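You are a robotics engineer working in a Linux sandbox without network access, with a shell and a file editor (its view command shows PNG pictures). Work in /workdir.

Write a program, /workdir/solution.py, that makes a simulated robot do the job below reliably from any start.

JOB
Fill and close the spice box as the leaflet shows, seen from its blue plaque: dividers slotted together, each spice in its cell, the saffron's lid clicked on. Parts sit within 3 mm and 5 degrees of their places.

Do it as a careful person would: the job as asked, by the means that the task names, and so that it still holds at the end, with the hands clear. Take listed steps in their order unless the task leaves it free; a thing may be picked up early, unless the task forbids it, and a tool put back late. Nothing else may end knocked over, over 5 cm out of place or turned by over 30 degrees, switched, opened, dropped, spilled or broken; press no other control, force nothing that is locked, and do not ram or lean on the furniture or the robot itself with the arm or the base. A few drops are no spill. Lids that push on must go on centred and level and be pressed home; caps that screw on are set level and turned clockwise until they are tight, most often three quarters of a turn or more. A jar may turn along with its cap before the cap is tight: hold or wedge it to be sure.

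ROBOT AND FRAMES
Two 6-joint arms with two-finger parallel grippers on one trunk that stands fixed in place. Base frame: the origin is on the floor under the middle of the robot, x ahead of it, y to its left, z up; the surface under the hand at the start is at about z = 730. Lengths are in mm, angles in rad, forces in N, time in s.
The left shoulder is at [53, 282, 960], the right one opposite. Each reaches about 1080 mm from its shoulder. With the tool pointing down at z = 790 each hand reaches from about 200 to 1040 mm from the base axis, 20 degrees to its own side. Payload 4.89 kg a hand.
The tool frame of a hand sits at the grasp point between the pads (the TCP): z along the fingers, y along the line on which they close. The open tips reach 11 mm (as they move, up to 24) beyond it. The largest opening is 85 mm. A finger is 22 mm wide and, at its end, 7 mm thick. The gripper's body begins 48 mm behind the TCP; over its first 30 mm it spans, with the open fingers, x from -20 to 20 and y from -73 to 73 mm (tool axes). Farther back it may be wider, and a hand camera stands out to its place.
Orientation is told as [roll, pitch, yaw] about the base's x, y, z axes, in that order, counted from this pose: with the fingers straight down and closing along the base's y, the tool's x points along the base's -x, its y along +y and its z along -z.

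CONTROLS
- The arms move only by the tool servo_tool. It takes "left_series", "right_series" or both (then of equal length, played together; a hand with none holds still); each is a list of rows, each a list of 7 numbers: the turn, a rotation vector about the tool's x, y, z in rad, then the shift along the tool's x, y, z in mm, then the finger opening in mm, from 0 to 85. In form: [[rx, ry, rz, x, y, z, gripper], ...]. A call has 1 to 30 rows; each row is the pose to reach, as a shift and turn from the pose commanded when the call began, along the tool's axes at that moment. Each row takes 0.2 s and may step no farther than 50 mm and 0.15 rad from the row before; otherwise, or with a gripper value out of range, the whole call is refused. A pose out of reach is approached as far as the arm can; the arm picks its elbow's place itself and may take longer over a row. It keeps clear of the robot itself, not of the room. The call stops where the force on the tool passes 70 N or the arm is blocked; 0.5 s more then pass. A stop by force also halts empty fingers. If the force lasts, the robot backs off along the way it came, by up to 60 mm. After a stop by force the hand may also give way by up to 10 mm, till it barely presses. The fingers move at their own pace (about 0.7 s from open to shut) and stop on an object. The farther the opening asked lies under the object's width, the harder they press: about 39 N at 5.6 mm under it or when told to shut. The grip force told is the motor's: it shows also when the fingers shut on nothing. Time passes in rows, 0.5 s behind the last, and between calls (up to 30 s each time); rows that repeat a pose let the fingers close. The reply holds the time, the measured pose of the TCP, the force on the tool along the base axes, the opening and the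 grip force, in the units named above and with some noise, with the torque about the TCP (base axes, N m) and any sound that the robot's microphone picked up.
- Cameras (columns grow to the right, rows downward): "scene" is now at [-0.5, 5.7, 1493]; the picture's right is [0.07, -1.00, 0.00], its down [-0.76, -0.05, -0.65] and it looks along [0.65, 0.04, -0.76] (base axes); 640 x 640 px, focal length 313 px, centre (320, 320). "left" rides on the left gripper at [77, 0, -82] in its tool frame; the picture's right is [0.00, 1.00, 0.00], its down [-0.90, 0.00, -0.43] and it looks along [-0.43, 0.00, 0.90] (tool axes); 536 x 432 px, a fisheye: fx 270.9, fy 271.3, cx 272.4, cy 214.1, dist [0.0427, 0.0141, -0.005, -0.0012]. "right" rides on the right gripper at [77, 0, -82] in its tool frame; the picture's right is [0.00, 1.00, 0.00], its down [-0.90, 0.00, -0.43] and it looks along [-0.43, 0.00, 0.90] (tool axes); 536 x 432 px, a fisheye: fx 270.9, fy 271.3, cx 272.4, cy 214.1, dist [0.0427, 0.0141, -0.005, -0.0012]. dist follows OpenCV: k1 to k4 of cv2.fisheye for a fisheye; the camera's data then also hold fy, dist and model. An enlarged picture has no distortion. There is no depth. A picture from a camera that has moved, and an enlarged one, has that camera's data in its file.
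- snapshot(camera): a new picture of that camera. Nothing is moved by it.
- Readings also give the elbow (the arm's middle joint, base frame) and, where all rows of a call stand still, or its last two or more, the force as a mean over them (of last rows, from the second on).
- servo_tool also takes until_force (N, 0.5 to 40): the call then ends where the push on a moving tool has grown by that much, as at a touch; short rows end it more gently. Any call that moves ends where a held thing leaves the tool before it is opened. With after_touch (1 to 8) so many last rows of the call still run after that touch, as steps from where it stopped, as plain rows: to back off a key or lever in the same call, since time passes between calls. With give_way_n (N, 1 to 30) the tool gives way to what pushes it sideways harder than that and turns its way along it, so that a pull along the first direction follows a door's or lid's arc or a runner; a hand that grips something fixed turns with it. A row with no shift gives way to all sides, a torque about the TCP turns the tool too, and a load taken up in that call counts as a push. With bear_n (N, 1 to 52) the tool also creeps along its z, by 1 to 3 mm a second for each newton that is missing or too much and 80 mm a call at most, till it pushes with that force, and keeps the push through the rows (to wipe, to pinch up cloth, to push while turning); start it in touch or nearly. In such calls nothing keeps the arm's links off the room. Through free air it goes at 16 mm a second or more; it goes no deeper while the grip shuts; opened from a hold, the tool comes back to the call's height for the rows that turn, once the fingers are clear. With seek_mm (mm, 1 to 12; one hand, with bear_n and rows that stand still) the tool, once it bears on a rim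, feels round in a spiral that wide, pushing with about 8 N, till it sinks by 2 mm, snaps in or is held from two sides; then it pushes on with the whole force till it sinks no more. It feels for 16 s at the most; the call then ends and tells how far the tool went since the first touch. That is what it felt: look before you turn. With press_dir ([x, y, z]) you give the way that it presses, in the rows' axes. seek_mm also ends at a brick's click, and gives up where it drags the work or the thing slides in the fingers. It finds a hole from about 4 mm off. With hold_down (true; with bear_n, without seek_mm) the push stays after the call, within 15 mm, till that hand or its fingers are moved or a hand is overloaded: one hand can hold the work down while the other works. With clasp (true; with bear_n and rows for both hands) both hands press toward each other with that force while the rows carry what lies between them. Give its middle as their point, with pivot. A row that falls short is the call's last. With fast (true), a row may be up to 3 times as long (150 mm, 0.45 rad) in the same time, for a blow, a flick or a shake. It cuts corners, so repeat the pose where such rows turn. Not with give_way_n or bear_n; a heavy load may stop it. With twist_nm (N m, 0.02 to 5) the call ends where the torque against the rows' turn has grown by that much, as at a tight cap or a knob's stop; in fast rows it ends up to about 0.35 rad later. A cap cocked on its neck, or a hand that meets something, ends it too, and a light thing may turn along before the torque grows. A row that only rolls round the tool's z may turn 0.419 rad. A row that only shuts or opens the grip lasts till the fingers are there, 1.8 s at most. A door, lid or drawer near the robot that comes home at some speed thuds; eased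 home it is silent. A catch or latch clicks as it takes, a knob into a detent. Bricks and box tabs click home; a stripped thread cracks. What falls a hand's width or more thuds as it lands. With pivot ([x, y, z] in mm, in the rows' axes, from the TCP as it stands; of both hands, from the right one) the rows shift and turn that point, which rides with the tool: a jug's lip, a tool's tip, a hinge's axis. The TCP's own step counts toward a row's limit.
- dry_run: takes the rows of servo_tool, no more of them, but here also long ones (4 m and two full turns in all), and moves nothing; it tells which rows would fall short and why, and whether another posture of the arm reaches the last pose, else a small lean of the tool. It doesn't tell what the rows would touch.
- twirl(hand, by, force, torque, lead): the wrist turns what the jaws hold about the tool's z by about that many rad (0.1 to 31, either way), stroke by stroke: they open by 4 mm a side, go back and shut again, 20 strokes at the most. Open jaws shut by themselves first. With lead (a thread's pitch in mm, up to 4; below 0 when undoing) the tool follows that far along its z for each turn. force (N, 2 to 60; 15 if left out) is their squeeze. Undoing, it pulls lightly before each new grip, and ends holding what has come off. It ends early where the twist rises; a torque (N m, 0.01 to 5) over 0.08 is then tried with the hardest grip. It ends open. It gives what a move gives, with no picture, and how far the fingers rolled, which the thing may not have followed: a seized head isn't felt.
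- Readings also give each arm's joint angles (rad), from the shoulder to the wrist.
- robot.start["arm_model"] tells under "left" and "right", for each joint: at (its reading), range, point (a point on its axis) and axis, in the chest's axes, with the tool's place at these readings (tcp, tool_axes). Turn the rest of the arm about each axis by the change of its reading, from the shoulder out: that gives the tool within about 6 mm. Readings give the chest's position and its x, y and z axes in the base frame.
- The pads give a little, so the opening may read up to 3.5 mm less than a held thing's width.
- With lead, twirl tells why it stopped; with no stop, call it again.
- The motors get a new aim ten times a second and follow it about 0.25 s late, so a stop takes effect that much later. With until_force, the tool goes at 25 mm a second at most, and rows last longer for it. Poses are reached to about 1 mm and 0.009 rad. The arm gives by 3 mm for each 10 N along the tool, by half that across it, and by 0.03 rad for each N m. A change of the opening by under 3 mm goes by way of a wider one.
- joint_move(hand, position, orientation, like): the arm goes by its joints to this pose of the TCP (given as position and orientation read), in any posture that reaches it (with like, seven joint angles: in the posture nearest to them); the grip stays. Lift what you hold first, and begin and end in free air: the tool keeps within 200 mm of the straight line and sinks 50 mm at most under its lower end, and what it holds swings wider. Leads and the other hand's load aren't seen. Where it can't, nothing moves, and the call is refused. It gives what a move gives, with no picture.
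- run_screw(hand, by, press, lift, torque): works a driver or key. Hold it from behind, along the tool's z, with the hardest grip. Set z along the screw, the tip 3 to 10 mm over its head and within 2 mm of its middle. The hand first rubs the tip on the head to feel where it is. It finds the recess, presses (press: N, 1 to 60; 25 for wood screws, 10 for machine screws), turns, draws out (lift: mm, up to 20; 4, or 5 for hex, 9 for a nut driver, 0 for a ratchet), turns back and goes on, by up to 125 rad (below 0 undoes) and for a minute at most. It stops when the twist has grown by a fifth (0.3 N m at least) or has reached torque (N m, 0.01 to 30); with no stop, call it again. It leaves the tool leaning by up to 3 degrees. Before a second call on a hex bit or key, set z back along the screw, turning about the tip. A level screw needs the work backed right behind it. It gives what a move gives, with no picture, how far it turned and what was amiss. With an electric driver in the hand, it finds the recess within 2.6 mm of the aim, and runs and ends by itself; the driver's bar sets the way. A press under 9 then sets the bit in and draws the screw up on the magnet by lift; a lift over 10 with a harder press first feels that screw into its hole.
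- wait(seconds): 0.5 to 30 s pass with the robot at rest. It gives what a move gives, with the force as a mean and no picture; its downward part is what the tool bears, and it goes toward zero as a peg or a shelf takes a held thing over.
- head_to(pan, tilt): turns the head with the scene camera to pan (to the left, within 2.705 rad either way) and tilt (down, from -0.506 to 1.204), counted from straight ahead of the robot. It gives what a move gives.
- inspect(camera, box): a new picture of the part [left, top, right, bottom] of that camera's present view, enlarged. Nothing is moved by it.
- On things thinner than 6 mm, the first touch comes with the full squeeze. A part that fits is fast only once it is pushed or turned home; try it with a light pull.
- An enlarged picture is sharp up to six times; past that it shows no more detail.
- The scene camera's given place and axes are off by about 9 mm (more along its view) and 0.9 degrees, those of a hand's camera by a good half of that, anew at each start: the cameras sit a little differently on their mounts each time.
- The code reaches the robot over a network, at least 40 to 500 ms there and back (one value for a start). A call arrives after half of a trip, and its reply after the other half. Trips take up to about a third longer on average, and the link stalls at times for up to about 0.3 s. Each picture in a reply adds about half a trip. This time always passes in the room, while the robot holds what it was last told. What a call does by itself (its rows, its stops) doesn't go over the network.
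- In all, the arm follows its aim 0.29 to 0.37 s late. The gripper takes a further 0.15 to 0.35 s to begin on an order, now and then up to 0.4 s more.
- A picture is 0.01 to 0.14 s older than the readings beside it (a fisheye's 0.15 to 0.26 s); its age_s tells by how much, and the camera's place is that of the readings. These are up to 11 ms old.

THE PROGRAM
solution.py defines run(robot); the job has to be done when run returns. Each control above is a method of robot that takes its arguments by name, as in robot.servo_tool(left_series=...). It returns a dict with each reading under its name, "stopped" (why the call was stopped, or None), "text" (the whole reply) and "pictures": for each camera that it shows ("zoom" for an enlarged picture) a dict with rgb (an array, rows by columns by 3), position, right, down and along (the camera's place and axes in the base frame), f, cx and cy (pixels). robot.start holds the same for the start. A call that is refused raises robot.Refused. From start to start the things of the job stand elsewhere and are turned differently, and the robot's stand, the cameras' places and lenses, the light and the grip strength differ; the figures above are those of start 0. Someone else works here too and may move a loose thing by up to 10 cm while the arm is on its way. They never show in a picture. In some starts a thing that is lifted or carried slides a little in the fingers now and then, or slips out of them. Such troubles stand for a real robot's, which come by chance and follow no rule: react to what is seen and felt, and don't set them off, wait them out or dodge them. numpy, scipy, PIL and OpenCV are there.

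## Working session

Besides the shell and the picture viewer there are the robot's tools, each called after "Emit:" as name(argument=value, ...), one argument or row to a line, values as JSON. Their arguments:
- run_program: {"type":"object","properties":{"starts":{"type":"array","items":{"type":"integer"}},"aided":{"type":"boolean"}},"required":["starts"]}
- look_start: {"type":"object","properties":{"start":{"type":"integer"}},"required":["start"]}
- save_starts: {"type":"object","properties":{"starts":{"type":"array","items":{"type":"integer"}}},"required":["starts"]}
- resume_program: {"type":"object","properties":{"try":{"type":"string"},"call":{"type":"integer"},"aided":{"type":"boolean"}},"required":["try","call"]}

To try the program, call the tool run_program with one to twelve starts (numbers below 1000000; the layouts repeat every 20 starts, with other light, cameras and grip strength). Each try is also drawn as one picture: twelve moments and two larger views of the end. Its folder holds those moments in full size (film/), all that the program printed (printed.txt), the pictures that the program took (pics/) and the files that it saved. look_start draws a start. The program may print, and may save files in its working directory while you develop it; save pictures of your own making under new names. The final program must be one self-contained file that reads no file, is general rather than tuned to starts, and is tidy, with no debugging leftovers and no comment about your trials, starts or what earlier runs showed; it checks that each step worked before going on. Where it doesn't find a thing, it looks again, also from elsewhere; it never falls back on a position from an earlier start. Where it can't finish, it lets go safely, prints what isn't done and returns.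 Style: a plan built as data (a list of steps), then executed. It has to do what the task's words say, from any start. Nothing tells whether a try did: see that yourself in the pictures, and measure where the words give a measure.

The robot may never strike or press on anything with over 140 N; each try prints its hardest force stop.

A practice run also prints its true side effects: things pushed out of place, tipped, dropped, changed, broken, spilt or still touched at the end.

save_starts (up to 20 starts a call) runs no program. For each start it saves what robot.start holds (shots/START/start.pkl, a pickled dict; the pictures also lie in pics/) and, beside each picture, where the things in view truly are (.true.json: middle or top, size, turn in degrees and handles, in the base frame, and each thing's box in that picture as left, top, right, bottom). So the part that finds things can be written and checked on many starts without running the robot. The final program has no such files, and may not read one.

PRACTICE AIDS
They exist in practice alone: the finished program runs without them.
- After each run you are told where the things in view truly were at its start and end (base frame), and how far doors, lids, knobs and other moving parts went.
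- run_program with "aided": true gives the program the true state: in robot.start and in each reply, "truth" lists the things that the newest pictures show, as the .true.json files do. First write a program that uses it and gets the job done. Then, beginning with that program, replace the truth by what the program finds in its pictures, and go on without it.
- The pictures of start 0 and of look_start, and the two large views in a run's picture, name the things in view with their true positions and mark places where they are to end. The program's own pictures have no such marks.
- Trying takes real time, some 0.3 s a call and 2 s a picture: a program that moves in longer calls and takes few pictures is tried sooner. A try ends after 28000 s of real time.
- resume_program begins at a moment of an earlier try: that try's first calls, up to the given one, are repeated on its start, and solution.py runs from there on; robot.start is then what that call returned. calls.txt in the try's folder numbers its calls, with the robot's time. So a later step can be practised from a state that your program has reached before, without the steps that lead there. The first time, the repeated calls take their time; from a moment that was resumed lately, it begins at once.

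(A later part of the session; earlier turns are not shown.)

```bash
cd /workdir && ls dev src && wc -l src/* && cat src/e_job.py
```

```text
dev:
ba0.py
base.py
build.py
check.py
cupsearch.py
drops.py
fallback_v1.py
final_v4.py
final_v5.py
harness.py
leaf.py
lib.py
lidcases.py
lint.py
mont.py
rect.py
show.py
src_v1
src_v2
src_v3
src_v4
src_v5
t_boxfit.py
t_c.py
t_coarse.py
t_col.py
t_cup1.py
t_cup2.py
t_cup3.py
t_cupcases.py
t_cups.py
t_depth.py
t_disc.py
t_div.py
t_divcol.py
t_fall.py
t_fall2.py
t_finger.py
t_gap.py
t_grips.py
t_hd.py
t_held.py
t_ins.py
t_lid.py
t_lid2.py
t_lid3.py
t_ortho.py
t_ortho2.py
t_plaque.py
t_plaque2.py
t_push.py
t_reach.py
t_rim.py
t_seg.py
t_shades.py
t_slips.py
t_trace.py
x_cock.py
x_cupdata.py
x_cupdrop.py
x_cuplive.py
x_drop.py
x_drop2.py
x_dry.py
x_lid.py
x_lid2.py
x_liddata.py

src:
a_head.py
b_view.py
c_find.py
c_loose.py
c_round.py
c_tilted.py
d_hand.py
e_job.py
    80 src/a_head.py
   196 src/b_view.py
   289 src/c_find.py
   320 src/c_loose.py
   171 src/c_round.py
    34 src/c_tilted.py
   223 src/d_hand.py
   976 src/e_job.py
  2289 total
# ---------------------------------------------------------------- knowing where things are

CLEAR = TABLE + 130.0
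NEAR = 450.0  # short of this x the robot's body may be in the arm's way
BACK = 700.0  # the leaflets stand beyond this x
PARKED = {"left": pose((470, 470, 1060), 0.0), "right": pose((470, -450, 1060), 0.0)}
SURVEY_HEIGHT, SURVEY_LIMIT = TABLE + 400.0, 790.0
SURVEY_SHIFTS = ((0, 0), (-50, 70), (-25, -70), (60, 30), (-90, -30))  # other standpoints for each try
SPICE_SPOTS = {
    "left": ((360, 130), (510, 180), (650, 130), (780, 170)),
    "right": ((350, -80), (500, -50), (650, -80), (780, -50), (770, -300), (600, -330), (430, -300))}
CALIBRATION_VIEWS = (  # the camera's shift ahead and its height over the box, the tool's yaw and pitch
    (0, 260, 0.0, 0.3), (0, 230, 1.45, 0.3), (0, 300, 0.7, 0.0), (-85, 250, 0.0, -0.2),
    (0, 190, -0.6, 0.2), (0, 230, -1.45, 0.3))
STANDPOINTS = (  # around a spot: the camera's shift along and across the tool's heading, and the tool's pitch
    (-70, -130, 0.0), (10, -65, 0.2), (-100, 0, 0.0), (10, 65, 0.2), (-70, 130, 0.0))
MOUNT_SPREAD = np.array([6, 6, 6, 0.012, 0.012, 0.012, 3])


class Job:
    """The two hands and all that is known about the parts."""

    def __init__(self, robot):
        self.left, self.right = Hand(robot, "left"), Hand(robot, "right")
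        self.busy = self.right
        self.attempt = 0
        self.box = self.rack = None  # x, y and yaw
        self.lid_home = None  # where the lid lay at first, told like the places
        self.places = {}  # for each part, where the middle of its top last was: x, y, z and yaw
        self.table = []  # places where things have stood on the table
        self.fallen = {}  # for each cup or cap that may have fallen over, where its top is thought to point
        self.barred = []  # grips that met something on the way down, as poses
        self.taken = None  # the name of the part in hand, and the pose in which it was gripped

    def use(self, hand):
        if hand is not self.busy:
            park(self.busy)
        self.busy = hand
        return hand

    def in_box(self, ahead, left, z):
        """A place in the box, as told from its plaque."""
        return at_height(self.box, z) + turn(self.box[2] * UP) @ [ahead, left, 0.0]

    def floor_under(self, place):
        return BOX_FLOOR if apart(place, self.box) < BOX_HALF else TABLE

    def blocks(self, dividers, but=None):
        """The ground, the box with its first so many dividers, the rack, the lid and all known discs but one."""
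        lid = self.places["lid"]
        return [GROUND, *box_blocks(self.box), *rack_blocks(self.rack),
                *(standing(in_grooves(self, slot)) for slot in range(dividers)),
                Block(at_height(lid, TABLE), turn(lid[3] * UP), np.array([LID_HALF, LID_HALF, LID_HIGH])),
                *(disc_block(top, DISCS[name]) for name, top in self.places.items() if name in DISCS and name != but)]

    def room_at(self, point, place, strangers):
        """How far a point is from whatever stands around the part at a place."""
        def from_block(middle, yaw, half):
            local = ((point - at_height(middle, 0.0)) @ turn(yaw * UP))[:2]
            return np.linalg.norm(np.maximum(np.abs(local) - half, 0.0))

        lid, discs = self.places["lid"], [self.places[name] for name in DISCS if name in self.places]
        gaps = [apart(point, other) - CUP_WIDE / 2 for other in discs + strangers if apart(other, place) > 30]
        gaps += [from_block(lid, lid[3], LID_HALF), from_block(self.rack, self.rack[2], (65, DIVIDER_HALF))]
        if apart(place, self.box) > BOX_HALF:
            gaps.append(from_block(self.box, self.box[2], BOX_HALF))
        return min(gaps)


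def needed(found, what):
    if found is None:
        raise Trouble(f"{what} is not to be seen")
    return found


def park(hand):
    lacking = 15 - hand.slack(pose(at_height(hand.aim, TABLE + 250), *hand.aim[3:]))
    if lacking > 0:
        hand.rise(CLEAR)
        hand.move(shifted(hand.aim, *-(1.5 * lacking + 10) * heading(hand.bearing(hand.aim))), rest=0)
    hand.travel(PARKED[hand.side], TABLE + 250, grip=85.0)


def look_from(hand, place, height, yaw=0.0, pitch=0.1, around=None):
    hand.travel(hand.lookout(place, height, yaw, pitch), CLEAR, grip=None if hand.held_width else 85.0)
    return hand.look(around)


def scan(job, hand, spots):
    """Pictures from high over some spots."""
    views = []
    for spot in np.add(spots, SURVEY_SHIFTS[job.attempt % len(SURVEY_SHIFTS)]):
        spot[0] = min(spot[0], SURVEY_LIMIT)
        pitch = np.interp(spot[0], [400, SURVEY_LIMIT], [0.2, 0.0])
        views.append(look_from(job.use(hand), spot, SURVEY_HEIGHT, 0.0, pitch))
    return views


def look_around(job, hand, middle, yaw, radius, over=220):
    """Enlarged pictures from several sides of all that lies within a radius."""
    job.use(hand)
    views, height = [], TABLE + over + 15 * (job.attempt % 3)
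    ring = middle + np.array([radius * heading(k * np.pi / 6) for k in range(12)])
    farthest = max(BACK, *(place[0] - 90 for place in (job.lid_home, *job.table)))
    for along, across, pitch in STANDPOINTS:
        eye = middle + turn(yaw * UP) @ (along, across, 0)
        eye[0] = min(eye[0], farthest)
        while eye[0] < NEAR and not hand.reaches(hand.lookout(eye, height, yaw, pitch)):
            eye[0] += 40
        views.append(look_from(hand, eye, height, yaw, pitch, ring))
    return views


def find_box(job):
    views = scan(job, job.left, ((450, 120), (640, 120)))
    job.box = needed(find_square(views, (600, 90), (300, 250), glass=False), "the box")


def find_plaque(job, hand, views, box):
    """The box with its yaw told from the plaque, which is sought from more sides if it does not show."""
    for shift in ((0, -230), (0, 230), (-180, 0), (230, 0)):
        if face_plaque(views, box) is None:
            views = views + scan(job, hand, [np.clip(box[:2] + shift, (350, -230), (SURVEY_LIMIT, 260))])
    return needed(face_plaque(views, box), "the blue plaque")


def calibrate(job, side):
    """Find how a camera sits on its hand, from several views of the box, and find the plaque."""
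    hand = job.use(getattr(job, side))
    if job.attempt:
        job.box = needed(find_square(scan(job, hand, [job.box[:2]]), job.box, 250, glass=False), "the box")
    views = [look_from(hand, job.box + [ahead, 0, 0], BOX_WALL + height, yaw, pitch)
             for ahead, height, yaw, pitch in CALIBRATION_VIEWS]
    box = needed(find_square(views[:1], job.box, 120), "the box")

    def fit(start, gap, passes, weight):
        def outline(view, values):
            view.set_mount(values[3:])
            return square_outline(view, at_height(values, TABLE), turn(values[2] * UP), BOX_PROFILE, gap)

        return fit_outline(views, outline, start, passes, lambda values: weight * values[3:] / MOUNT_SPREAD)

    values, _ = fit([*box, *hand.mount], 0.0, ((15.0, off_wood, 0.08),) + WOOD_PASSES[:2], 1.0)
    values[:3] = find_plaque(job, hand, views, values[:3])
    values, marks = fit(values, PLAQUE_HALF + 8, WOOD_PASSES[2:], 0.3)
    dbg('calibrate', hand.side, values, [round(support([m]), 2) for m in marks])
    if min(support([mark]) for mark in marks) < 0.55:
        raise Trouble("the views of the box do not agree")
    hand.offset = hand.offset + (hand.mount[6] - values[9]) * UP
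    job.box, hand.mount = values[:3], values[3:]


def find_rack_and_lid(job):
    views = scan(job, job.left, ((450, 300), (620, 300), (780, 300)))
    job.rack = needed(find_rack(views, (570, 340), (220, 200)), "the rack")
    x, y, yaw = needed(find_square(views, (820, 330), 250, glass=True), "the lid")
    job.lid_home = np.array([x, y, TABLE + LID_HIGH, yaw])
    job.places["lid"] = job.lid_home.copy()
    dbg('survey', job.rack, job.places['lid'])


def note_discs(job, views, names, middle, half, lifts=(0.0,)):
    """Seek upright cups or the cap in a region, so much higher than the table; notes them and gives their names."""
    circles, found = {}, set()
    for name, lift in product(names, lifts):
        disc = DISCS[name]
        kind = (TABLE + disc.high + lift, disc.radius)
        if name not in found:
            if kind not in circles:
                circles[kind] = round_places(views, middle, half, *kind)
            top = find_disc(views, circles[kind], disc)
            dbg('noted', name, top)
            if top is not None:
                job.places[name] = np.array([*top[:2], job.floor_under(top) + disc.high, 0.0])
                found.add(name)
    return found


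def find_spices(job, names=tuple(DISCS)):
    """Look over the whole table; what is missed here is sought again when its turn comes."""
    hands = sorted((job.left, job.right), key=lambda hand: hand is not job.busy)
    views = [view for hand in hands for view in scan(job, hand, SPICE_SPOTS[hand.side])]
    found = note_discs(job, views, names, (640, -70), (450, 430))
    job.table = job.table or [at_height(place, TABLE) for place in (job.box, job.rack, *job.places.values())]
    return found


def sight_disc(view, guess, disc, reach):
    """A cup or the cap within reach of a guess, from one view; or None."""
    circles = round_places([view], guess, reach, guess[2], disc.radius)
    top = find_disc([view], circles, disc)
    return at_height(top, guess[2]) if top is not None and apart(top, guess) < reach else None


def measure_disc(hand, guess, name):
    """Where exactly a cup or the cap is that should be close below the camera.  The glossy cap is told by its size."""
    disc = DISCS[name]
    top = centre_disc(hand.look(cube(guess, [disc.radius + 8, disc.radius + 8, 0])), guess, disc, 7)
    if top is None or not (name == "cap" or has_shade(disc_shade([hand.look()], top), disc)):
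        raise Trouble(f"the {name} is not where it should be")
    return top


def sight_box(job, hand, view):
    """Measure the box anew, from higher up if it is not where it was; tells whether it still is there."""
    box = fit_box(view, job.box)
    stayed = box is not None and apart(box, job.box) < 6
    if not stayed:
        views = scan(job, hand, job.box[:2] + [(-90, 0), (0, 0)])
        rough = needed(find_square(views, job.box, 130), "the box")
        box = needed(fit_box(views[1], find_plaque(job, hand, views, rough)), "the box")
        for place in job.places.values():
            if apart(place, job.box) < BOX_HALF:
                shift = turn((box[2] - job.box[2]) * UP) @ (place[:3] - at_height(job.box, 0.0))
                place[:] = [*(at_height(box, 0.0) + shift), place[3] + box[2] - job.box[2]]
    job.box = box
    return stayed


def look_at_box(job, hand):
    """Measure the box anew from over its middle."""
    for _ in range(3):
        if sight_box(job, hand, look_from(hand, job.box, BOX_WALL + 250, 0.0, 0.15)):
            return
    raise Trouble("the box does not stay in one place")


# ---------------------------------------------------------------- moving the parts

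# How a part goes into its place.  depth: how far it goes in; slack: how far short it may seem to stop,
# having slid in the fingers; force and torque: what tells that it has caught; wiggle and swing: the remedy.
Fit = namedtuple("Fit", "depth slack force torque wiggle swing")
DIVIDER_FIT = Fit(DIVIDER_HIGH, 11.0, 1.0, 0.065, 0.7, 0.006)
CUP_FIT = Fit(CUP_HIGH, 12.0, 3.0, np.inf, 1.5, 0.0)
CAP_FIT = Fit(CAP_HIGH - CAP_OVER, 6.8, 3.0, np.inf, 1.0, 0.0)
LID_FIT = Fit(BOX_TOP - BOX_WALL, 1.8, 2.0, np.inf, 1.0, 0.006)
PUT_BACK = Fit(30.0, 8.0, 2.0, np.inf, 0.8, 0.0)
SLIP_LAG = 70.0  # how far the hand travels on before the loss of a part shows


def met_something(job, grip):
    job.barred.append(grip)
    return Trouble("the hand met something on its way down")


def take(job, name, goal, width, part, axes):
    """Lower the open fingers over a part and grip it; gives how it is held."""
    hand = job.busy
    hand.settle(pose(at_height(goal, hand.aim[2]), *goal[3:]))
    if hand.touch(pose(at_height(hand.aim, goal[2]), *hand.aim[3:]), 4, 4) and hand.at[2] > goal[2] + 2.5:
        raise met_something(job, goal)
    return hold(job, hand, name, width, part, axes)


def hold(job, hand, name, width, part, axes):
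    """Shut the fingers on a part; gives its place and axes in the tool's frame."""
    hand.grasp(width)
    job.busy, job.taken = hand, (name, hand.aim)
    tool = tool_axes(*hand.at[3:])
    dbg('held', name, (part - hand.at[:3]) @ tool)
    return (part - hand.at[:3]) @ tool * [1, 0, 1], tool.T @ axes


def tool_for(held, place, yaw):
    """The tool's pose that brings a held part level to a place and a yaw."""
    tool = turn(yaw * UP) @ held[1].T
    goal = pose_of(place - tool @ held[0], tool)
    goal[3] = yaw + wrap(goal[3] - yaw)
    return goal


def hover(job, goal, z):
    """Measure the box from over its middle, with a part in hand; gives its goal, which follows the box."""
    hand = job.busy
    for _ in range(3):
        carry(hand, pose(at_height(job.box, z), *goal()[3:]))
        if sight_box(job, hand, hand.look()):
            return goal()
    raise Trouble("the box does not stay in one place")


def carry(hand, goal):
    """Move sideways and turn only at the nearer end of the way, clear of what stands at the back."""
    hand.rise(goal[2])
    near, far = sorted((hand.aim, goal), key=lambda end: end[0])
    if far[0] > max(BACK, near[0] + 30):
        hand.move(pose((near[0], far[1], hand.aim[2]), *far[3:]), 25, rest=0)
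    hand.move(goal, 25)


def work_in(hand, goal, fit):
    """Lower a held part into its place; where it catches, aim better or wiggle it."""
    start = shifted(goal, z=fit.depth + 10)
    hand.travel(start, hand.aim[2], 15)
    hand.settle(start)
    base = hand.aim

    def down(z, force, step):
        return hand.aim[2] > goal[2] + z and hand.touch(pose(at_height(base, goal[2] + z), *base[3:]), force, step)

    def hangs():
        """Whether one end of the part rests on something."""
< truncated lines 391-740 >
...aflets]
    turnings = sorted(possible_turnings(block, blocks, hand.bearing(block.middle)), key=lambda pair: 8 * sum(
        np.linalg.norm((other - pair[1].goal) * [1, 1, 1, 30, 30, 30]) < 12 for other in job.barred) - pair[0])
    turning = needed(next((turning for _, turning in turnings[:400:8]
                           if hand.reaches(drawn_back(turning.goal, 110), turning.goal)), None), "a way to grip it")
    dbg('turning', name, hand.side, block.middle, block.axes[:, 2], *turning)
    slide_onto(job, hand, turning.goal, turning.opening)
    job.barred.append(turning.goal)
    held = hold(job, hand, name, turning.width, block.middle, block.axes)
    return lay_down(job, name, held, turning.pitch, blocks)


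def seek_upright(job, name):
    """Look for a standing cup or cap around its last place, then all over; tells whether it is found."""
    last = job.places.get(name, job.box)
    middle = np.array([min(last[0], SURVEY_LIMIT - 50), last[1]])
    views = scan(job, hand_near(job, last), middle + [(-90, 0), (-20, 90), (50, 0), (-20, -90)])
    outside = [other for other in DISCS if other not in job.places or apart(job.places[other], job.box) > BOX_HALF]
    return name in (note_discs(job, views, [name], last, 200, (0.0, BOX_FLOOR - TABLE))
                    or find_spices(job, {name, *outside}))


def seek_disc(job, name):
    """Find a cup or the cap that is not where it was, and stand it up if it has fallen over."""
    if name not in job.fallen and seek_upright(job, name):
        return
    look_at_box(job, job.use(job.left))
    for _ in range(5):
        block = find_fallen(job, name)
        block = settled(block, job.floor_under(block.middle))
        job.places[name] = np.append(block.middle + block.half[2] * UP, 0.0)
        job.fallen[name] = block.axes[:, 2]
        if block.axes[2, 2] > 0.993:
            del job.fallen[name]
            return
        job.fallen[name] = turn_upward(job, name, block)
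    raise Trouble(f"the {name} cannot be stood up")


# ---------------------------------------------------------------- the cups and the lids

def between_cells(job, hand):
    """The yaws that put a hand's fingers in the corners of a cell."""
    yaws = wrap(job.box[2] + np.pi / 4 + np.arange(4) * np.pi / 2)
    return [yaw for yaw in yaws if abs(yaw - hand.bearing(job.box)) < 1.7]


def choose_grip(job, name, target, strangers):
    """The hand for a cup or the cap, its yaw there and over the box, and the lean that it needs to reach."""
    place, options = job.places[name][:3], []
    spread = 45 if place[2] > BOX_TOP else 62
    barred = [grip[3] for grip in job.barred if apart(grip, place) < 100]
    corners = wrap(job.box[2] + np.array([1, 3]) * np.pi / 4, np.pi)
    for yaw in corners if apart(place, job.box) < BOX_HALF else np.arange(-1.6, 1.61, 0.1):
        fingers = place + np.outer([-spread, -30, 30, spread], heading(yaw + np.pi / 2))
        merit = min([job.room_at(finger, place, strangers) for finger in fingers] + [24]) - 3 * abs(yaw)
        if barred:
            camera_outward = np.sin(yaw) * (job.box[1] - place[1]) > 0
            merit += 15 * camera_outward + sum(50 * min(abs(yaw - other), 1.0) for other in barred)
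        for hand in (job.left, job.right):
            for lean in np.arange(0.0, -0.51, -0.1):
                ends = [end for end in between_cells(job, hand) if all(
                    hand.slack(pose(at_height(spot, CLEAR), end, lean)) > 15 for spot in (target, job.box))]
                if ends and hand.slack(pose(at_height(place, CLEAR), yaw, lean)) > 15:
                    end = min(ends, key=lambda end: abs(end - yaw))
                    options.append((merit + 60 * lean + 3 * (hand is job.busy), hand, yaw, end, lean))
                    break
    if not options:
        raise Trouble(f"the {name} is out of reach")
    return max(options, key=lambda option: option[0])[1:]


def grip_disc(job, name, yaw, lean, play=12):
    """Grip a cup or the cap at its place, coming down with so much play; gives how it is held."""
    disc, top = DISCS[name], job.places[name][:3]
    grip = pose(top - disc.depth * UP - fingertip(disc.wide) * tool_axes(yaw, lean)[:, 2], yaw, lean)
    if not job.busy.approach(shifted(grip, z=disc.depth + 8), disc.wide + play):
        raise met_something(job, grip)
    return take(job, name, grip, disc.wide, top, turn(yaw * UP))


def pick_disc(job, name, target):
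    """Find, grip and lift a cup or the cap; gives how it is held, and its yaw for the box."""
    disc = DISCS[name]

    def come_to(goal):
        job.use(hand).rise(min(goal[2], CLEAR))
        if not hand.approach(goal, 85.0):
            raise met_something(job, pose(guess, yaw))

    for again, back in enumerate((60, 100, 20)):
        if again or name not in job.places or name in job.fallen:
            seek_disc(job, name)
        guess = job.places[name][:3]
        hand, yaw, _, lean = choose_grip(job, name, target, [])
        come_to(hand.lookout(guess - back * heading(yaw), TABLE + 290, yaw, lean))
        view = hand.look()
        top = sight_disc(view, guess, disc, 9)
        if top is not None:
            break
    else:
        raise Trouble(f"the {name} is not to be seen")
    around = round_places([view], top, 100, TABLE + CUP_HIGH, CUP_RIM)
    hand, yaw, end, lean = choose_grip(job, name, target, [place for score, place, _ in around if score > 0.5])
    dbg('pick', name, top, hand.side, yaw, end, lean)
    come_to(pose(at_height(top, max(top[2], TABLE + CUP_HIGH) + 54), yaw, lean))
    job.places[name][:3] = measure_disc(hand, top, name)
    held = grip_disc(job, name, yaw, lean)
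    hand.rise(max(CLEAR - CUP_HIGH + disc.high, hand.aim[2] + 45), 15)
    return held, end - job.box[2]


def cell_top(job, name):
    """Where the middle of a cup's top, or of the cap's, belongs."""
    ahead, left = CELLS.get(name, CELLS["saffron"])
    return job.in_box(ahead * CELL, left * CELL, BOX_FLOOR + CUP_HIGH + CAP_OVER * (name == "cap"))


def set_down(job, goal, top):
    """Shift a part that stands in its cell, still held, exactly to its goal, and let go of it."""
    hand = job.busy
    hand.settle(pose(at_height(goal, hand.at[2] + 1.5), *goal[3:]))
    hand.touch(shifted(hand.aim, z=-4), 2, 1)
    leave(job, top)
    hand.rise(CLEAR - 40)


def fit_cup(job, name):
    held, yaw = pick_disc(job, name, cell_top(job, name))
    hand = job.busy
    goal = hover(job, lambda: tool_for(held, cell_top(job, name), wrap(job.box[2] + yaw)), CLEAR)
    work_in(hand, goal, CUP_FIT)
    set_down(job, goal, cell_top(job, name))
    hand.move(pose(at_height(goal, CLEAR), *goal[3:]), grip=85.0)
    job.places[name][:3] = measure_disc(hand, cell_top(job, name), name)
    dbg('CHECK cup', job.places[name][:3] - cell_top(job, name))


def put_cap_on(job):
    held, yaw = pick_disc(job, "cap", cell_top(job, "cap"))
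    hand = job.busy
    goal = hover(job, lambda: tool_for(held, cell_top(job, "cap"), wrap(job.box[2] + yaw)), CLEAR - 20)
    hand.move(hand.lookout(job.box - 15 * heading(goal[3]), CLEAR + 80, *goal[3:5]), 25)
    top = measure_disc(hand, cell_top(job, "saffron"), "saffron") + CAP_OVER * UP
    job.left.sounds, job.right.sounds = [], []
    work_in(hand, tool_for(held, top, goal[3]), CAP_FIT)
    hand.touch(shifted(hand.aim, z=-10), 15, 1)
    leave(job, top)
    hand.rise(CLEAR - 40)


def press_cap(job):
    """Press the cap home with the fingertips; tells whether it sits as low as it should then."""
    hand, top, yaw = job.busy, job.places["cap"][:3].copy(), wrap(job.busy.aim[3], np.pi)
    if hand.slack(pose(at_height(top, CLEAR), yaw)) < 15:
        hand = job.use(job.left)
    hand.travel(pose(at_height(top, CLEAR - 20), yaw), CLEAR - 20, grip=85.0)
    job.fallen["cap"] = UP
    top = job.places["cap"][:3] = measure_disc(hand, top, "cap")
    del job.fallen["cap"]
    height = hand.feel(top, 20)
    clicked = any("snap" in sound for sound in job.left.sounds + job.right.sounds)
    dbg('CHECK cap', height - top[2], clicked, top - cell_top(job, 'cap'))
    return abs(height - top[2]) < (4.0 if clicked else 1.8)


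def take_cap_off(job):
    """Lift the cap off the cup on which it sits askew, and lay it flat on the table."""
    hand = job.use(job.left)
    job.fallen["cap"] = UP
    look_at_box(job, hand)
    job.places["cap"][:3] = cell_top(job, "cap")
    yaw = min(between_cells(job, hand), key=abs)
    hand.travel(pose(at_height(job.box, CLEAR - 20), yaw), CLEAR - 20)
    lay_down(job, "cap", grip_disc(job, "cap", yaw, 0.0, 22), 0.0, job.blocks(len(DIVIDERS), "cap"))
    del job.fallen["cap"]


def fit_cap(job):
    seen = "cap" in job.places and "cap" not in job.fallen
    if not seen or np.linalg.norm(job.places["cap"][:3] - cell_top(job, "cap")) > 12:
        put_cap_on(job)
    if not press_cap(job):
        take_cap_off(job)
        raise Trouble("it did not click on")


def centre_cups(job):
    """See that each cup stands in the middle of its cell, and shift those that do not."""
    for allowed in (1.6, 1.9, 2.3, 2.7):
        hand, astray = job.use(job.left), []
        look_at_box(job, hand)
        for name in ["cap" if name == "saffron" else name for name in CELLS]:
            goal, disc = cell_top(job, name), DISCS[name]
            top = centre_disc(hand.look(cube(goal, [35, 35, 0])), goal, disc, 7)
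            dbg('CHECK cell', name, None if top is None else top - goal)
            if top is None or apart(top, goal) > allowed:
                astray.append((name, top))
        if not astray:
            return
        for name, top in astray:
            if top is None and name != "cap":
                fit_cup(job, name)
                break
            job.places[name][:3] = needed(top, "the cap")
            yaw = min(between_cells(job, hand), key=abs)
            hand.travel(pose(at_height(top, CLEAR - 25), yaw), CLEAR - 25)
            held = grip_disc(job, name, yaw, 0.0)
            set_down(job, tool_for(held, cell_top(job, name), yaw), cell_top(job, name))
    raise Trouble("not all cups stand in the middle of their cells")


def seek_lid(job, hand):
    """Find the lid wherever it has fallen; gives the middle of its top and its axes."""
    for spot in (job.places["lid"], job.box, job.lid_home):
        found = LidSearch(look_around(job, hand, at_height(spot, TABLE + 50), 0.0, 190, 325)).find(spot, 160)
        if found is not None:
            return found
    raise Trouble("the lid is not to be seen")


def sight_lid(job, hand):
    """Measure the lid, and note its place; gives the middle of its top and its axes."""
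    last = job.places["lid"]
    views = [look_from(hand, last[:3] - [back, 0, 0], last[2] + height, 0.0, pitch)
             for back, height, pitch in ((70, 290, 0.0), (30, 220, 0.1))]
    share, top, axes = fit_lid(views, last[:3], turn(last[3] * UP))
    rough = find_square(views, last, 130, glass=True) if share < 0.7 else None
    if rough is not None:
        share, top, axes = fit_lid(views, at_height(rough, TABLE + LID_HIGH), turn(rough[2] * UP))
    if share < 0.7:
        top, axes = seek_lid(job, hand)
    yaw = np.arctan2(axes[1, 0], axes[0, 0])
    job.places["lid"] = np.array([*top, wrap(yaw, np.pi / 2)])
    return top, axes @ turn((job.places["lid"][3] - yaw) * UP)


def move_lid(job, place, yaw):
    """Take the lid by its knob, and set it down with the middle of its top at a place."""
    hand = job.use(job.left)
    top, axes = sight_lid(job, hand)
    grip = pose_of(top + (KNOB_HIGH - LID_HIGH + 4) * axes[:, 2], axes @ TOOL_DOWN)
    hand.travel(shifted(grip, z=30), max(CLEAR, grip[2] + 30), grip=48.0)
    held = take(job, "lid", grip, KNOB_WIDE, top, axes)
    high = max(hand.aim[2] + 20, TABLE + 138)
    hand.rise(high, 15)
    carry(hand, pose(at_height(place, high), yaw))
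    tool = tool_axes(*hand.at[3:])
    share, top, axes = fit_lid([hand.look()], hand.at[:3] + tool @ held[0], tool @ held[1], in_hand=True)
    if share < 0.6:
        raise Trouble("the lid does not hang as it should")
    work_in(hand, tool_for(((top - hand.at[:3]) @ tool, tool.T @ axes), place, yaw), LID_FIT)
    leave(job, place, yaw)


def close_box(job):
    hand = job.use(job.left)
    if job.attempt:
        lies_on_box = sight_lid(job, hand)[0][2] > TABLE + LID_HIGH + 15
        if lies_on_box:
            move_lid(job, job.lid_home[:3], wrap(job.lid_home[3], np.pi / 2))
        centre_cups(job)
    look_at_box(job, hand)
    closed = at_height(job.box, BOX_WALL + LID_HIGH)
    move_lid(job, closed, wrap(job.box[2], np.pi / 2))
    knob = closed + (KNOB_HIGH - LID_HIGH) * UP
    height = hand.feel(knob, 8)
    sight_lid(job, hand)
    dbg('CHECK lid', height - knob[2], job.places['lid'] - [*closed, wrap(job.box[2], np.pi / 2)])
    if abs(height - knob[2]) > 2.0:
        raise Trouble("it does not sit down on the box")


# ---------------------------------------------------------------- the plan

CELLS = {  # in the leaflet's order; each cell is told from the plaque as (ahead, left)
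    "sumac": (1, -1), "rose": (1, 0), "nigella": (1, 1),
    "salt": (0, -1), "saffron": (0, 0), "cardamom": (0, 1),
    "cumin": (-1, -1), "chilli": (-1, 0), "turmeric": (-1, 1)}

ATTEMPTS = 10
Step = namedtuple("Step", "name action arguments", defaults=[()])
PLAN = [
    Step("find the box", find_box),
    Step("align the right camera", calibrate, ["right"]),
    Step("align the left camera", calibrate, ["left"]),
    Step("find the rack and the lid", find_rack_and_lid),
    *(Step(f"fit the {name}", fit_divider, [slot]) for slot, name in enumerate(DIVIDERS)),
    Step("find the spices", find_spices),
    *(Step(f"put the {name} in its cell", fit_cup, [name]) for name in CELLS),
    Step("click the saffron's lid on", fit_cap),
    Step("centre the cups", centre_cups),
    Step("close the box", close_box),
]


def carry_out(job, step):
    """Try a step until it has worked, whatever stopped it before; tells whether it has."""
    job.barred = []
    for job.attempt in range(ATTEMPTS):
        dbg('STEP', step.name, job.attempt)
        try:
            step.action(job, *step.arguments)
            return True
        except Exception as trouble:
            print(f"{step.name}: {trouble}")
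            dbg('TROUBLE', trouble, '' if isinstance(trouble, Trouble) else 'CRASH ' + __import__('traceback').format_exc())
        try:
            let_go(job)
        except Exception as trouble:
            print(f"  letting go: {trouble}")
            dbg('TROUBLE', trouble, '' if isinstance(trouble, Trouble) else 'CRASH ' + __import__('traceback').format_exc())
    return False


def run(robot):
    job = Job(robot)
    steps = list(PLAN)
    while steps and carry_out(job, steps[0]):
        steps.pop(0)
    try:
        park(job.busy)
    except (Trouble, robot.Refused) as trouble:
        print(f"parking: {trouble}")
    print("Not done: " + "; ".join(step.name for step in steps) if steps else "The box is filled and closed.")
```

```bash
cd /workdir && sed -n 275,470p src/e_job.py
```

```text
    for _ in range(3):
        carry(hand, pose(at_height(job.box, z), *goal()[3:]))
        if sight_box(job, hand, hand.look()):
            return goal()
    raise Trouble("the box does not stay in one place")


def carry(hand, goal):
    """Move sideways and turn only at the nearer end of the way, clear of what stands at the back."""
    hand.rise(goal[2])
    near, far = sorted((hand.aim, goal), key=lambda end: end[0])
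    if far[0] > max(BACK, near[0] + 30):
        hand.move(pose((near[0], far[1], hand.aim[2]), *far[3:]), 25, rest=0)
    hand.move(goal, 25)


def work_in(hand, goal, fit):
    """Lower a held part into its place; where it catches, aim better or wiggle it."""
    start = shifted(goal, z=fit.depth + 10)
    hand.travel(start, hand.aim[2], 15)
    hand.settle(start)
    base = hand.aim

    def down(z, force, step):
        return hand.aim[2] > goal[2] + z and hand.touch(pose(at_height(base, goal[2] + z), *base[3:]), force, step)

    def hangs():
        """Whether one end of the part rests on something."""
        return abs(hand.torque[1]) > fit.torque

    caught = np.inf
    for attempt in range(8):
        if hand.at[2] < caught - 2 and not (attempt and hangs()):
            down(fit.depth - 4, fit.force, 1) or hangs() or down(6, 4, 2) or down(-6, 4, 1)
        caught = hand.at[2]
        dbg('depth', hand.at[2] - goal[2], 'off', hand.at - goal)
        if caught < goal[2] + fit.slack:
            return
        level = pose(at_height(base, hand.aim[2]), *base[3:])
        if attempt % 2 == 0 and caught > goal[2] + fit.depth - 1 and apart(hand.at, goal) > 1.0:
            base[:2] += 0.8 * (goal - hand.at)[:2]
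            hand.play([shifted(level, z=2), *[pose(at_height(base, level[2] + 2), *base[3:])] * 3])
            caught = np.inf
            continue
        radius = fit.wiggle * (1 + 0.4 * attempt)
        hand.play([level + [*(radius * heading(k * np.pi / 3))[:2], 0, fit.swing * np.sin(k * 0.7), 0, 0]
                   for k in range(12)] + [level] * 2, bear_n=fit.force)
    raise Trouble("it does not go in")


def leave(job, top, yaw=0.0):
    """Let go of the part in hand, which stands at this place now."""
    job.busy.release()
    job.places[job.taken[0]] = np.array([*top, yaw])
    job.taken = None


def withdraw(hand):
    """Open a hand that is not parked, draw it back along its fingers and park it."""
    if apart(hand.at, PARKED[hand.side]) > 20:
        hand.release()
        hand.move(drawn_back(hand.aim, 70), 10, rest=0)
        park(hand)


def let_go(job):
    """After trouble: put back what is still held, open the fingers and lift them clear."""
    hand, taken, job.taken = job.busy, job.taken, None
    withdraw(job.left if hand is job.right else job.right)
    if taken and hand.held_width:
        origin = taken[1]
        try:
            carry(hand, shifted(origin, z=70))
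            work_in(hand, origin, PUT_BACK)
            hand.touch(pose(at_height(hand.aim, TABLE), *hand.aim[3:]), 2, 2)
        except Trouble as trouble:
            print(f"  putting it back: {trouble}")
    if taken and apart(hand.at, taken[1]) > 5:
        way = hand.at - taken[1]
        share = max(1 - SLIP_LAG / apart(hand.at, taken[1]), 0.0)
        job.places[taken[0]][[0, 1, 3]] += share * way[[0, 1, 3]]
    hand.release()
    hand.move(drawn_back(hand.aim, 30), 10, rest=0)
    hand.rise(CLEAR + 20)


# ---------------------------------------------------------------- the dividers

DIVIDERS = ("far dark divider", "near dark divider", "left pale divider", "right pale divider")  # as in the rack
SURE = 0.58  # a rating that leaves no doubt about a find
MEETING = np.array([(505, 0, TABLE + 135), (540, 220, TABLE + 135)])  # the corners of the room for a hand-over


def in_rack(job, slot):
    """The x, y, z and yaw of a divider's top in its slot of the rack."""
    top = at_height(job.rack, RACK_TOP) + (slot - 1.5) * RACK_PITCH * heading(job.rack[2])
    return np.array([*top, wrap(job.rack[2] + np.pi / 2, np.pi)])


def follow_rack(job, slot, top):
    """Correct the rack's place by a divider that has been measured in it."""
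    job.rack[2] += wrap(top[3] - in_rack(job, slot)[3], np.pi)
    job.rack[:2] += (top - in_rack(job, slot))[:2]


def in_grooves(job, slot):
    """The x, y, z and yaw of its top in the box: the dark ones run along the plaque's side, the pale ones across."""
    ahead, left, yaw = ((GROOVE, 0, np.pi / 2), (-GROOVE, 0, np.pi / 2), (0, GROOVE, 0), (0, -GROOVE, 0))[slot]
    return np.array([*job.in_box(ahead, left, BOX_TOP), wrap(job.box[2] + yaw, np.pi)])


def pick_from_rack(job, slot):
    """Measure, grip and lift a divider that stands in the rack; gives how it is held."""
    hand, top = job.use(job.left), in_rack(job, slot)
    for height in (TABLE + 150, TABLE + 130):
        hand.travel(pose(at_height(top, height), top[3]), CLEAR, grip=40.0)
        view = hand.look(top[:3] + np.outer([-125, 125], heading(top[3])))
        top = needed(find_divider(view, top, slot > 1), f"the {DIVIDERS[slot]}")
    follow_rack(job, slot, top)
    job.places[DIVIDERS[slot]], grip = top, pose(top[:3] + UP, top[3])
    hand.move(shifted(grip, z=33), grip=18.0)
    held = take(job, DIVIDERS[slot], grip, DIVIDER_THICK, top[:3], turn(top[3] * UP))
    hand.rise(TABLE + 105, 15)
    return held


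def search_around(job, slot, spot, reach, hint=None):
    """Seek a divider near a spot (x, y, z, yaw); gives a rating, the divider and what else is around."""
    middle = at_height(spot, TABLE + 25)
    views = look_around(job, job.left, middle, wrap(spot[3], np.pi), reach + 70)
    others = []
    for other in range(len(DIVIDERS) - 1, slot, -1):
        expected = standing(in_rack(job, other))
        rating, seen = DividerSearch(views, [GROUND], other > 1).follow(expected)
        dbg('   neighbour', other, rating, seen.middle - expected.middle, seen.axes[:, 2])
        others.append(seen if rating > 0.3 else expected)
        if other == len(DIVIDERS) - 1 and rating > 0.5 and apart(seen.middle, expected.middle) > 4:
            follow_rack(job, other, spot_of(seen))
    blocks = job.blocks(slot) + others
    search = DividerSearch(views, blocks, slot > 1)
    rating, divider = search.find(middle, reach, hint)
    dbg('search', spot, rating, divider and divider.middle)
    if divider is not None:
        divider = search.slots_up(divider)
        divider = divider._replace(axes=divider.axes * ([1, -1, -1] if slot > 1 else 1))
    return rating, divider, blocks


def spot_of(divider):
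    return np.array([*divider.middle, np.arctan2(divider.axes[1, 0], divider.axes[0, 0])])


def seek_divider(job, slot):
    """Find a divider wherever it is and however it lies; gives it and what else is around."""
    rack, box = in_rack(job, slot), in_grooves(job, slot)
    last, finds = job.places.get(DIVIDERS[slot], rack), []
    around = [last + [*150 * heading(k * np.pi / 2), 0] for k in range(4)]
    for spot in (last, rack, box, *around):
        rating, divider, blocks = search_around(job, slot, spot, 100)
        if rating > 0.35 and (rating < SURE or apart(divider.middle, spot) > 25):
            first_rating, first = rating, divider
            rating, divider, blocks = search_around(job, slot, spot_of(first), 50, first)
            if apart(divider.middle, first.middle) < 3:
                rating = max(rating, first_rating)
        finds.append((rating, divider, blocks))
        if rating > SURE:
            break
    rating, divider, blocks = max(finds, key=lambda find: find[0])
    job.places[DIVIDERS[slot]] = spot_of(needed(divider if rating > 0.45 else None, f"the {DIVIDERS[slot]}"))
    return divider, blocks


def slide_onto(job, hand, goal, opening):
    """Bring the open fingers along their own direction to a grip."""
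    hand.travel(drawn_back(goal, 110), CLEAR, grip=opening)
    if not hand.approach(drawn_back(goal, 35)):
        raise met_something(job, goal)
    hand.settle(drawn_back(goal, 35))
    if hand.touch(drawn_back(hand.aim, -36), 2, 2):
        if (goal - hand.at)[:3] @ tool_axes(*goal[3:])[:, 2] > 3:
            raise met_something(job, goal)
        hand.play([drawn_back(hand.aim, 1.2)] * 2)


def nudge(job, divider, blocks, skip):
    """Push a divider that cannot be gripped to where it can."""
    hand, pushes = job.busy, sorted(possible_pushes(divider, blocks), key=lambda push: -push[0])
    if not pushes:
        raise Trouble("there is no room to grip it")
    _, axes, start, end = pushes[skip % len(pushes)]
    dbg('push', start, end)
    slide_onto(job, hand, pose_of(start + UP, axes), 0.0)
    hand.touch(shifted(hand.aim, *end - start), 3, 2)
    hand.move(shifted(hand.aim, *3 * unit(start - end)), 10, rest=0)
    hand.rise(CLEAR)
```

```bash
cd /workdir && sed -n 470,660p src/e_job.py
```

```text
def hand_over(job, name, held, along):
    """The left hand holds a divider by its edges, so far from its middle; the right takes it by its top."""
    left, right = job.left, job.right
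    place = np.clip(left.aim[:3], *MEETING)
    yaw = left.bearing(place) + 1.1
    axes = tool_axes(yaw, 0.0, np.pi / 4) @ TOOL_DOWN
    goals = [pose_of(place, axes * [way, way, 1] @ held[1].T) for way in (1, -1)]
    goal = min(goals, key=lambda goal: tool_axes(*goal[3:])[2, 2])
    goal[3] = yaw + wrap(goal[3] - yaw + np.pi / 2) - np.pi / 2
    left.rise(place[2])
    left.move(goal, 25)
    left.settle(goal)
    tool = tool_axes(*left.at[3:])
    top = left.at[:3] + tool @ held[0] + DIVIDER_HIGH / 2 * axes[:, 2]
    offset = along - np.copysign(max(66, abs(along)), along)
    grip = pose(top + offset * tool[:, 0] + 4 * axes[:, 2], yaw, 0.0, np.pi / 4)
    dbg('hand over', goal, top, grip)
    slide_onto(job, right, grip, 26.0)
    held = hold(job, right, name, DIVIDER_THICK, top, axes)
    job.places[name][:] = [*top, yaw]
    withdraw(left)
    return held


def stand_up(job, held):
    """Stand a divider across a corner of the box, from where it can be taken by its middle."""
    hand, toward = job.busy, job.right.bearing(job.box) + np.pi
    corner = toward + wrap(job.box[2] + np.pi / 4 - toward, np.pi / 2)
    top, yaw = at_height(job.box, BOX_TOP + DIVIDER_HIGH) + 60 * heading(corner), wrap(corner + np.pi / 2, np.pi)
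    goal = tool_for(held, top, yaw)
    hand.move(pose(hand.aim, hand.aim[3], *goal[4:]), 25)
    carry(hand, shifted(goal, z=60))
    hand.move(shifted(goal, z=15), 15)
    hand.settle(shifted(goal, z=15))
    hand.touch(shifted(hand.aim, z=-55), 1.5, 1)
    leave(job, top, yaw)
    hand.rise(CLEAR)


def best_grip(job, divider, blocks):
    """The best grip that is in reach, or None; those that have failed before count for less."""
    def merit(pair):
        return pair[0] - 8 * sum(apart(other, pair[1].place) < 8 for other in job.barred)

    beyond = []
    for _, grip in sorted(possible_grips(divider, blocks), key=merit, reverse=True):
        goal = pose_of(grip.place, grip.axes)
        if not any((np.abs(goal - other) < [25, 25, 25, 0.1, 0.1, 0.1]).all() for other in beyond):
            if job.left.reaches(drawn_back(goal, 110), goal):
                return grip
            beyond.append(goal)
    return None


def pick_fallen(job, slot):
    """Take up a divider from wherever it is, upright and by its middle.

    Gives how it is held, or None if it is in its grooves already.
    """
    name = DIVIDERS[slot]
    for again in range(5):
        hand = job.use(job.left)
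        look_at_box(job, hand)
        divider, blocks = seek_divider(job, slot)
        top = divider.middle + DIVIDER_HIGH / 2 * divider.axes[:, 2]
        ends = top + np.outer([-DIVIDER_HALF, DIVIDER_HALF], divider.axes[:, 0])
        if divider.axes[2, 2] > 0.98 and clearance(ends, [standing(in_grooves(job, slot))]).max() < 1.6:
            return None
        grip = best_grip(job, divider, blocks)
        if grip is None:
            nudge(job, divider, blocks, again + job.attempt - 1)
            continue
        goal = pose_of(grip.place, grip.axes)
        dbg('regrip', name, divider.middle, divider.axes[:, 2], goal, grip.opening, grip.flat, grip.along, grip.direct)
        slide_onto(job, hand, goal, grip.opening)
        job.barred.append(goal)
        if grip.flat:
            held = hold(job, hand, name, DIVIDER_HIGH, divider.middle, divider.axes)
        else:
            held = hold(job, hand, name, DIVIDER_THICK, top, grip.axes @ TOOL_DOWN)
        hand.move(drawn_back(hand.aim, 30), 8, rest=0)
        hand.rise(hand.aim[2] + 60, 15)
        if grip.direct:
            return held
        stand_up(job, hand_over(job, name, held, grip.along) if grip.flat else held)
    raise Trouble("it cannot be taken by its middle")


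def fit_divider(job, slot):
    rack_lost = job.attempt == 1 and DIVIDERS[0] not in job.places
    if rack_lost:
        find_rack_and_lid(job)
    held = pick_from_rack(job, slot) if job.attempt == 0 or rack_lost else pick_fallen(job, slot)
    if held is not None:
        yaw = in_grooves(job, slot)[3] - job.box[2]
        goal = hover(job, lambda: tool_for(held, in_grooves(job, slot)[:3], job.box[2] + yaw), TABLE + 105)
        work_in(job.left, goal, DIVIDER_FIT)
        leave(job, in_grooves(job, slot)[:3], job.box[2] + yaw)
    height = job.left.feel(in_grooves(job, slot)[:3], 7)
    dbg('CHECK divider', height - BOX_TOP)
    if abs(height - BOX_TOP) > 2.5:
        raise Trouble(f"its top is {height - BOX_TOP:.0f} mm over the box's")


# ---------------------------------------------------------------- a cup or the cap that has gone astray

SEARCH_SPOTS = lattice((450, 720), (-260, 0, 260), [TABLE])


def hand_near(job, place):
    return job.left if place[1] > 0 else job.right


def find_fallen(job, name):
    """A cup or the cap, however it lies: near its last place, else anywhere on the table."""
    def search(place, radius):
        views = look_around(job, hand_near(job, place), at_height(place, TABLE + 30), 0.0, radius)
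        return DiscSearch(views, job.blocks(len(DIVIDERS), name), DISCS[name])

    last, finds = job.places.get(name, job.box), [(0.45, None, None)]
    for spot in (last, *sorted(SEARCH_SPOTS, key=lambda spot: apart(spot, last))):
        for rating, guess in search(spot, 170).guesses(spot, 160)[:3]:
            dbg('guess', name, rating, guess.middle, guess.axes[:, 2])
            if rating > 0.26:
                close = search(guess.middle, 80)
                rating, block = close.guesses(guess.middle, 30)[0]
                share, block = close.fit(block)
                dbg('close', name, rating, share, block.middle, block.axes[:, 2])
                if rating + share > SURE:
                    return close.top_first(block, job.fallen.get(name, 0 * UP))
                finds.append((rating + share, close, block))
    _, close, block = max(finds, key=lambda find: find[0])
    return needed(close, f"the {name}").top_first(block, job.fallen.get(name, 0 * UP))


def landing(job, hand, held, half, pitch, blocks):
    """The tool's pose that sets a held cylinder down, with this pitch, where the table has most room."""
    options = []
    for (one, other), offset in product(combinations(job.table, 2), (-1.6, -1.2, -0.6, 0.0, 0.6, 1.2, 1.6)):
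        spot = (one + other) / 2
        yaw, free = hand.bearing(spot) + offset, clearance(spot + 5 * UP, blocks[1:])
        tool = tool_axes(yaw, pitch)
        axis = tool @ held[1][:, 2]
        middle = spot + (half[2] * abs(axis[2]) + half[0] * np.hypot(*axis[:2])) * UP
        goal = pose(middle - tool @ held[0], yaw, pitch)
        if free > 35 and hand.slack(shifted(goal, z=110)) > 15 and (pitch < 0.5 or abs(offset) > 1):
            room = clearance(hand_points(goal, 2 * half[0] + 11), blocks[1:]).min()
            options.append((min(room, 25) + 0.5 * min(free, 80) - 8 * axis[0] * (abs(axis[2]) < 0.6)
                            - 0.02 * apart(spot, hand.aim) - 0.1 * max(NEAR - spot[0], spot[0] - 600, 0), room, goal))
    for _, room, goal in sorted(options, key=lambda option: -option[0])[:12]:
        if room > 5 and hand.reaches(shifted(goal, z=110), goal):
            return goal
    raise Trouble("there is no room to set it down")


def lay_down(job, name, held, pitch, blocks):
    """Lift the cup or cap in hand, and let go of it on a free part of the table; gives where its top points."""
    hand = job.busy
    hand.rise(max(CLEAR, hand.aim[2] + 60), 12)
    goal = landing(job, hand, held, disc_block(UP, DISCS[name]).half, pitch, blocks)
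    dbg('landing', goal)
    carry(hand, pose(at_height(goal, hand.aim[2]), goal[3], hand.aim[4]))
    hand.move(pose(at_height(goal, hand.aim[2]), *goal[3:]), rest=0)
    if not hand.approach(shifted(goal, z=12)):
        raise met_something(job, goal)
    hand.touch(shifted(goal, z=-12), 1.5, 1)
    tool = tool_axes(*goal[3:])
    leave(job, at_height(goal[:3] + tool @ held[0], TABLE + DISCS[name].high))
    hand.move(drawn_back(hand.aim, 60), 10, rest=0)
    hand.rise(CLEAR + 20)
    hand.move(pose(hand.aim, hand.aim[3]), rest=0)
    return tool @ held[1][:, 2] * [1, 1, 0]


def turn_upward(job, name, block):
    """Take up a fallen cup or cap and set it down as near to upright as may be; gives where its top points."""
    hand = job.use(hand_near(job, block.middle))
    if hand.slack(pose(at_height(block.middle, CLEAR), 0.0)) < 15:
        hand = job.use(job.left if hand is job.right else job.right)
    leaflets = Block(np.array([max(BACK, block.middle[0]) + 180, 0, TABLE]), np.eye(3), np.array([100, 900, 400]))
    blocks = job.blocks(len(DIVIDERS), name) + [leaflets]
    turnings = sorted(possible_turnings(block, blocks, hand.bearing(block.middle)), key=lambda pair: 8 * sum(
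        np.linalg.norm((other - pair[1].goal) * [1, 1, 1, 30, 30, 30]) < 12 for other in job.barred) - pair[0])
    turning = needed(next((turning for _, turning in turnings[:400:8]
                           if hand.reaches(drawn_back(turning.goal, 110), turning.goal)), None), "a way to grip it")
    dbg('turning', name, hand.side, block.middle, block.axes[:, 2], *turning)
    slide_onto(job, hand, turning.goal, turning.opening)
    job.barred.append(turning.goal)
    held = hold(job, hand, name, turning.width, block.middle, block.axes)
```

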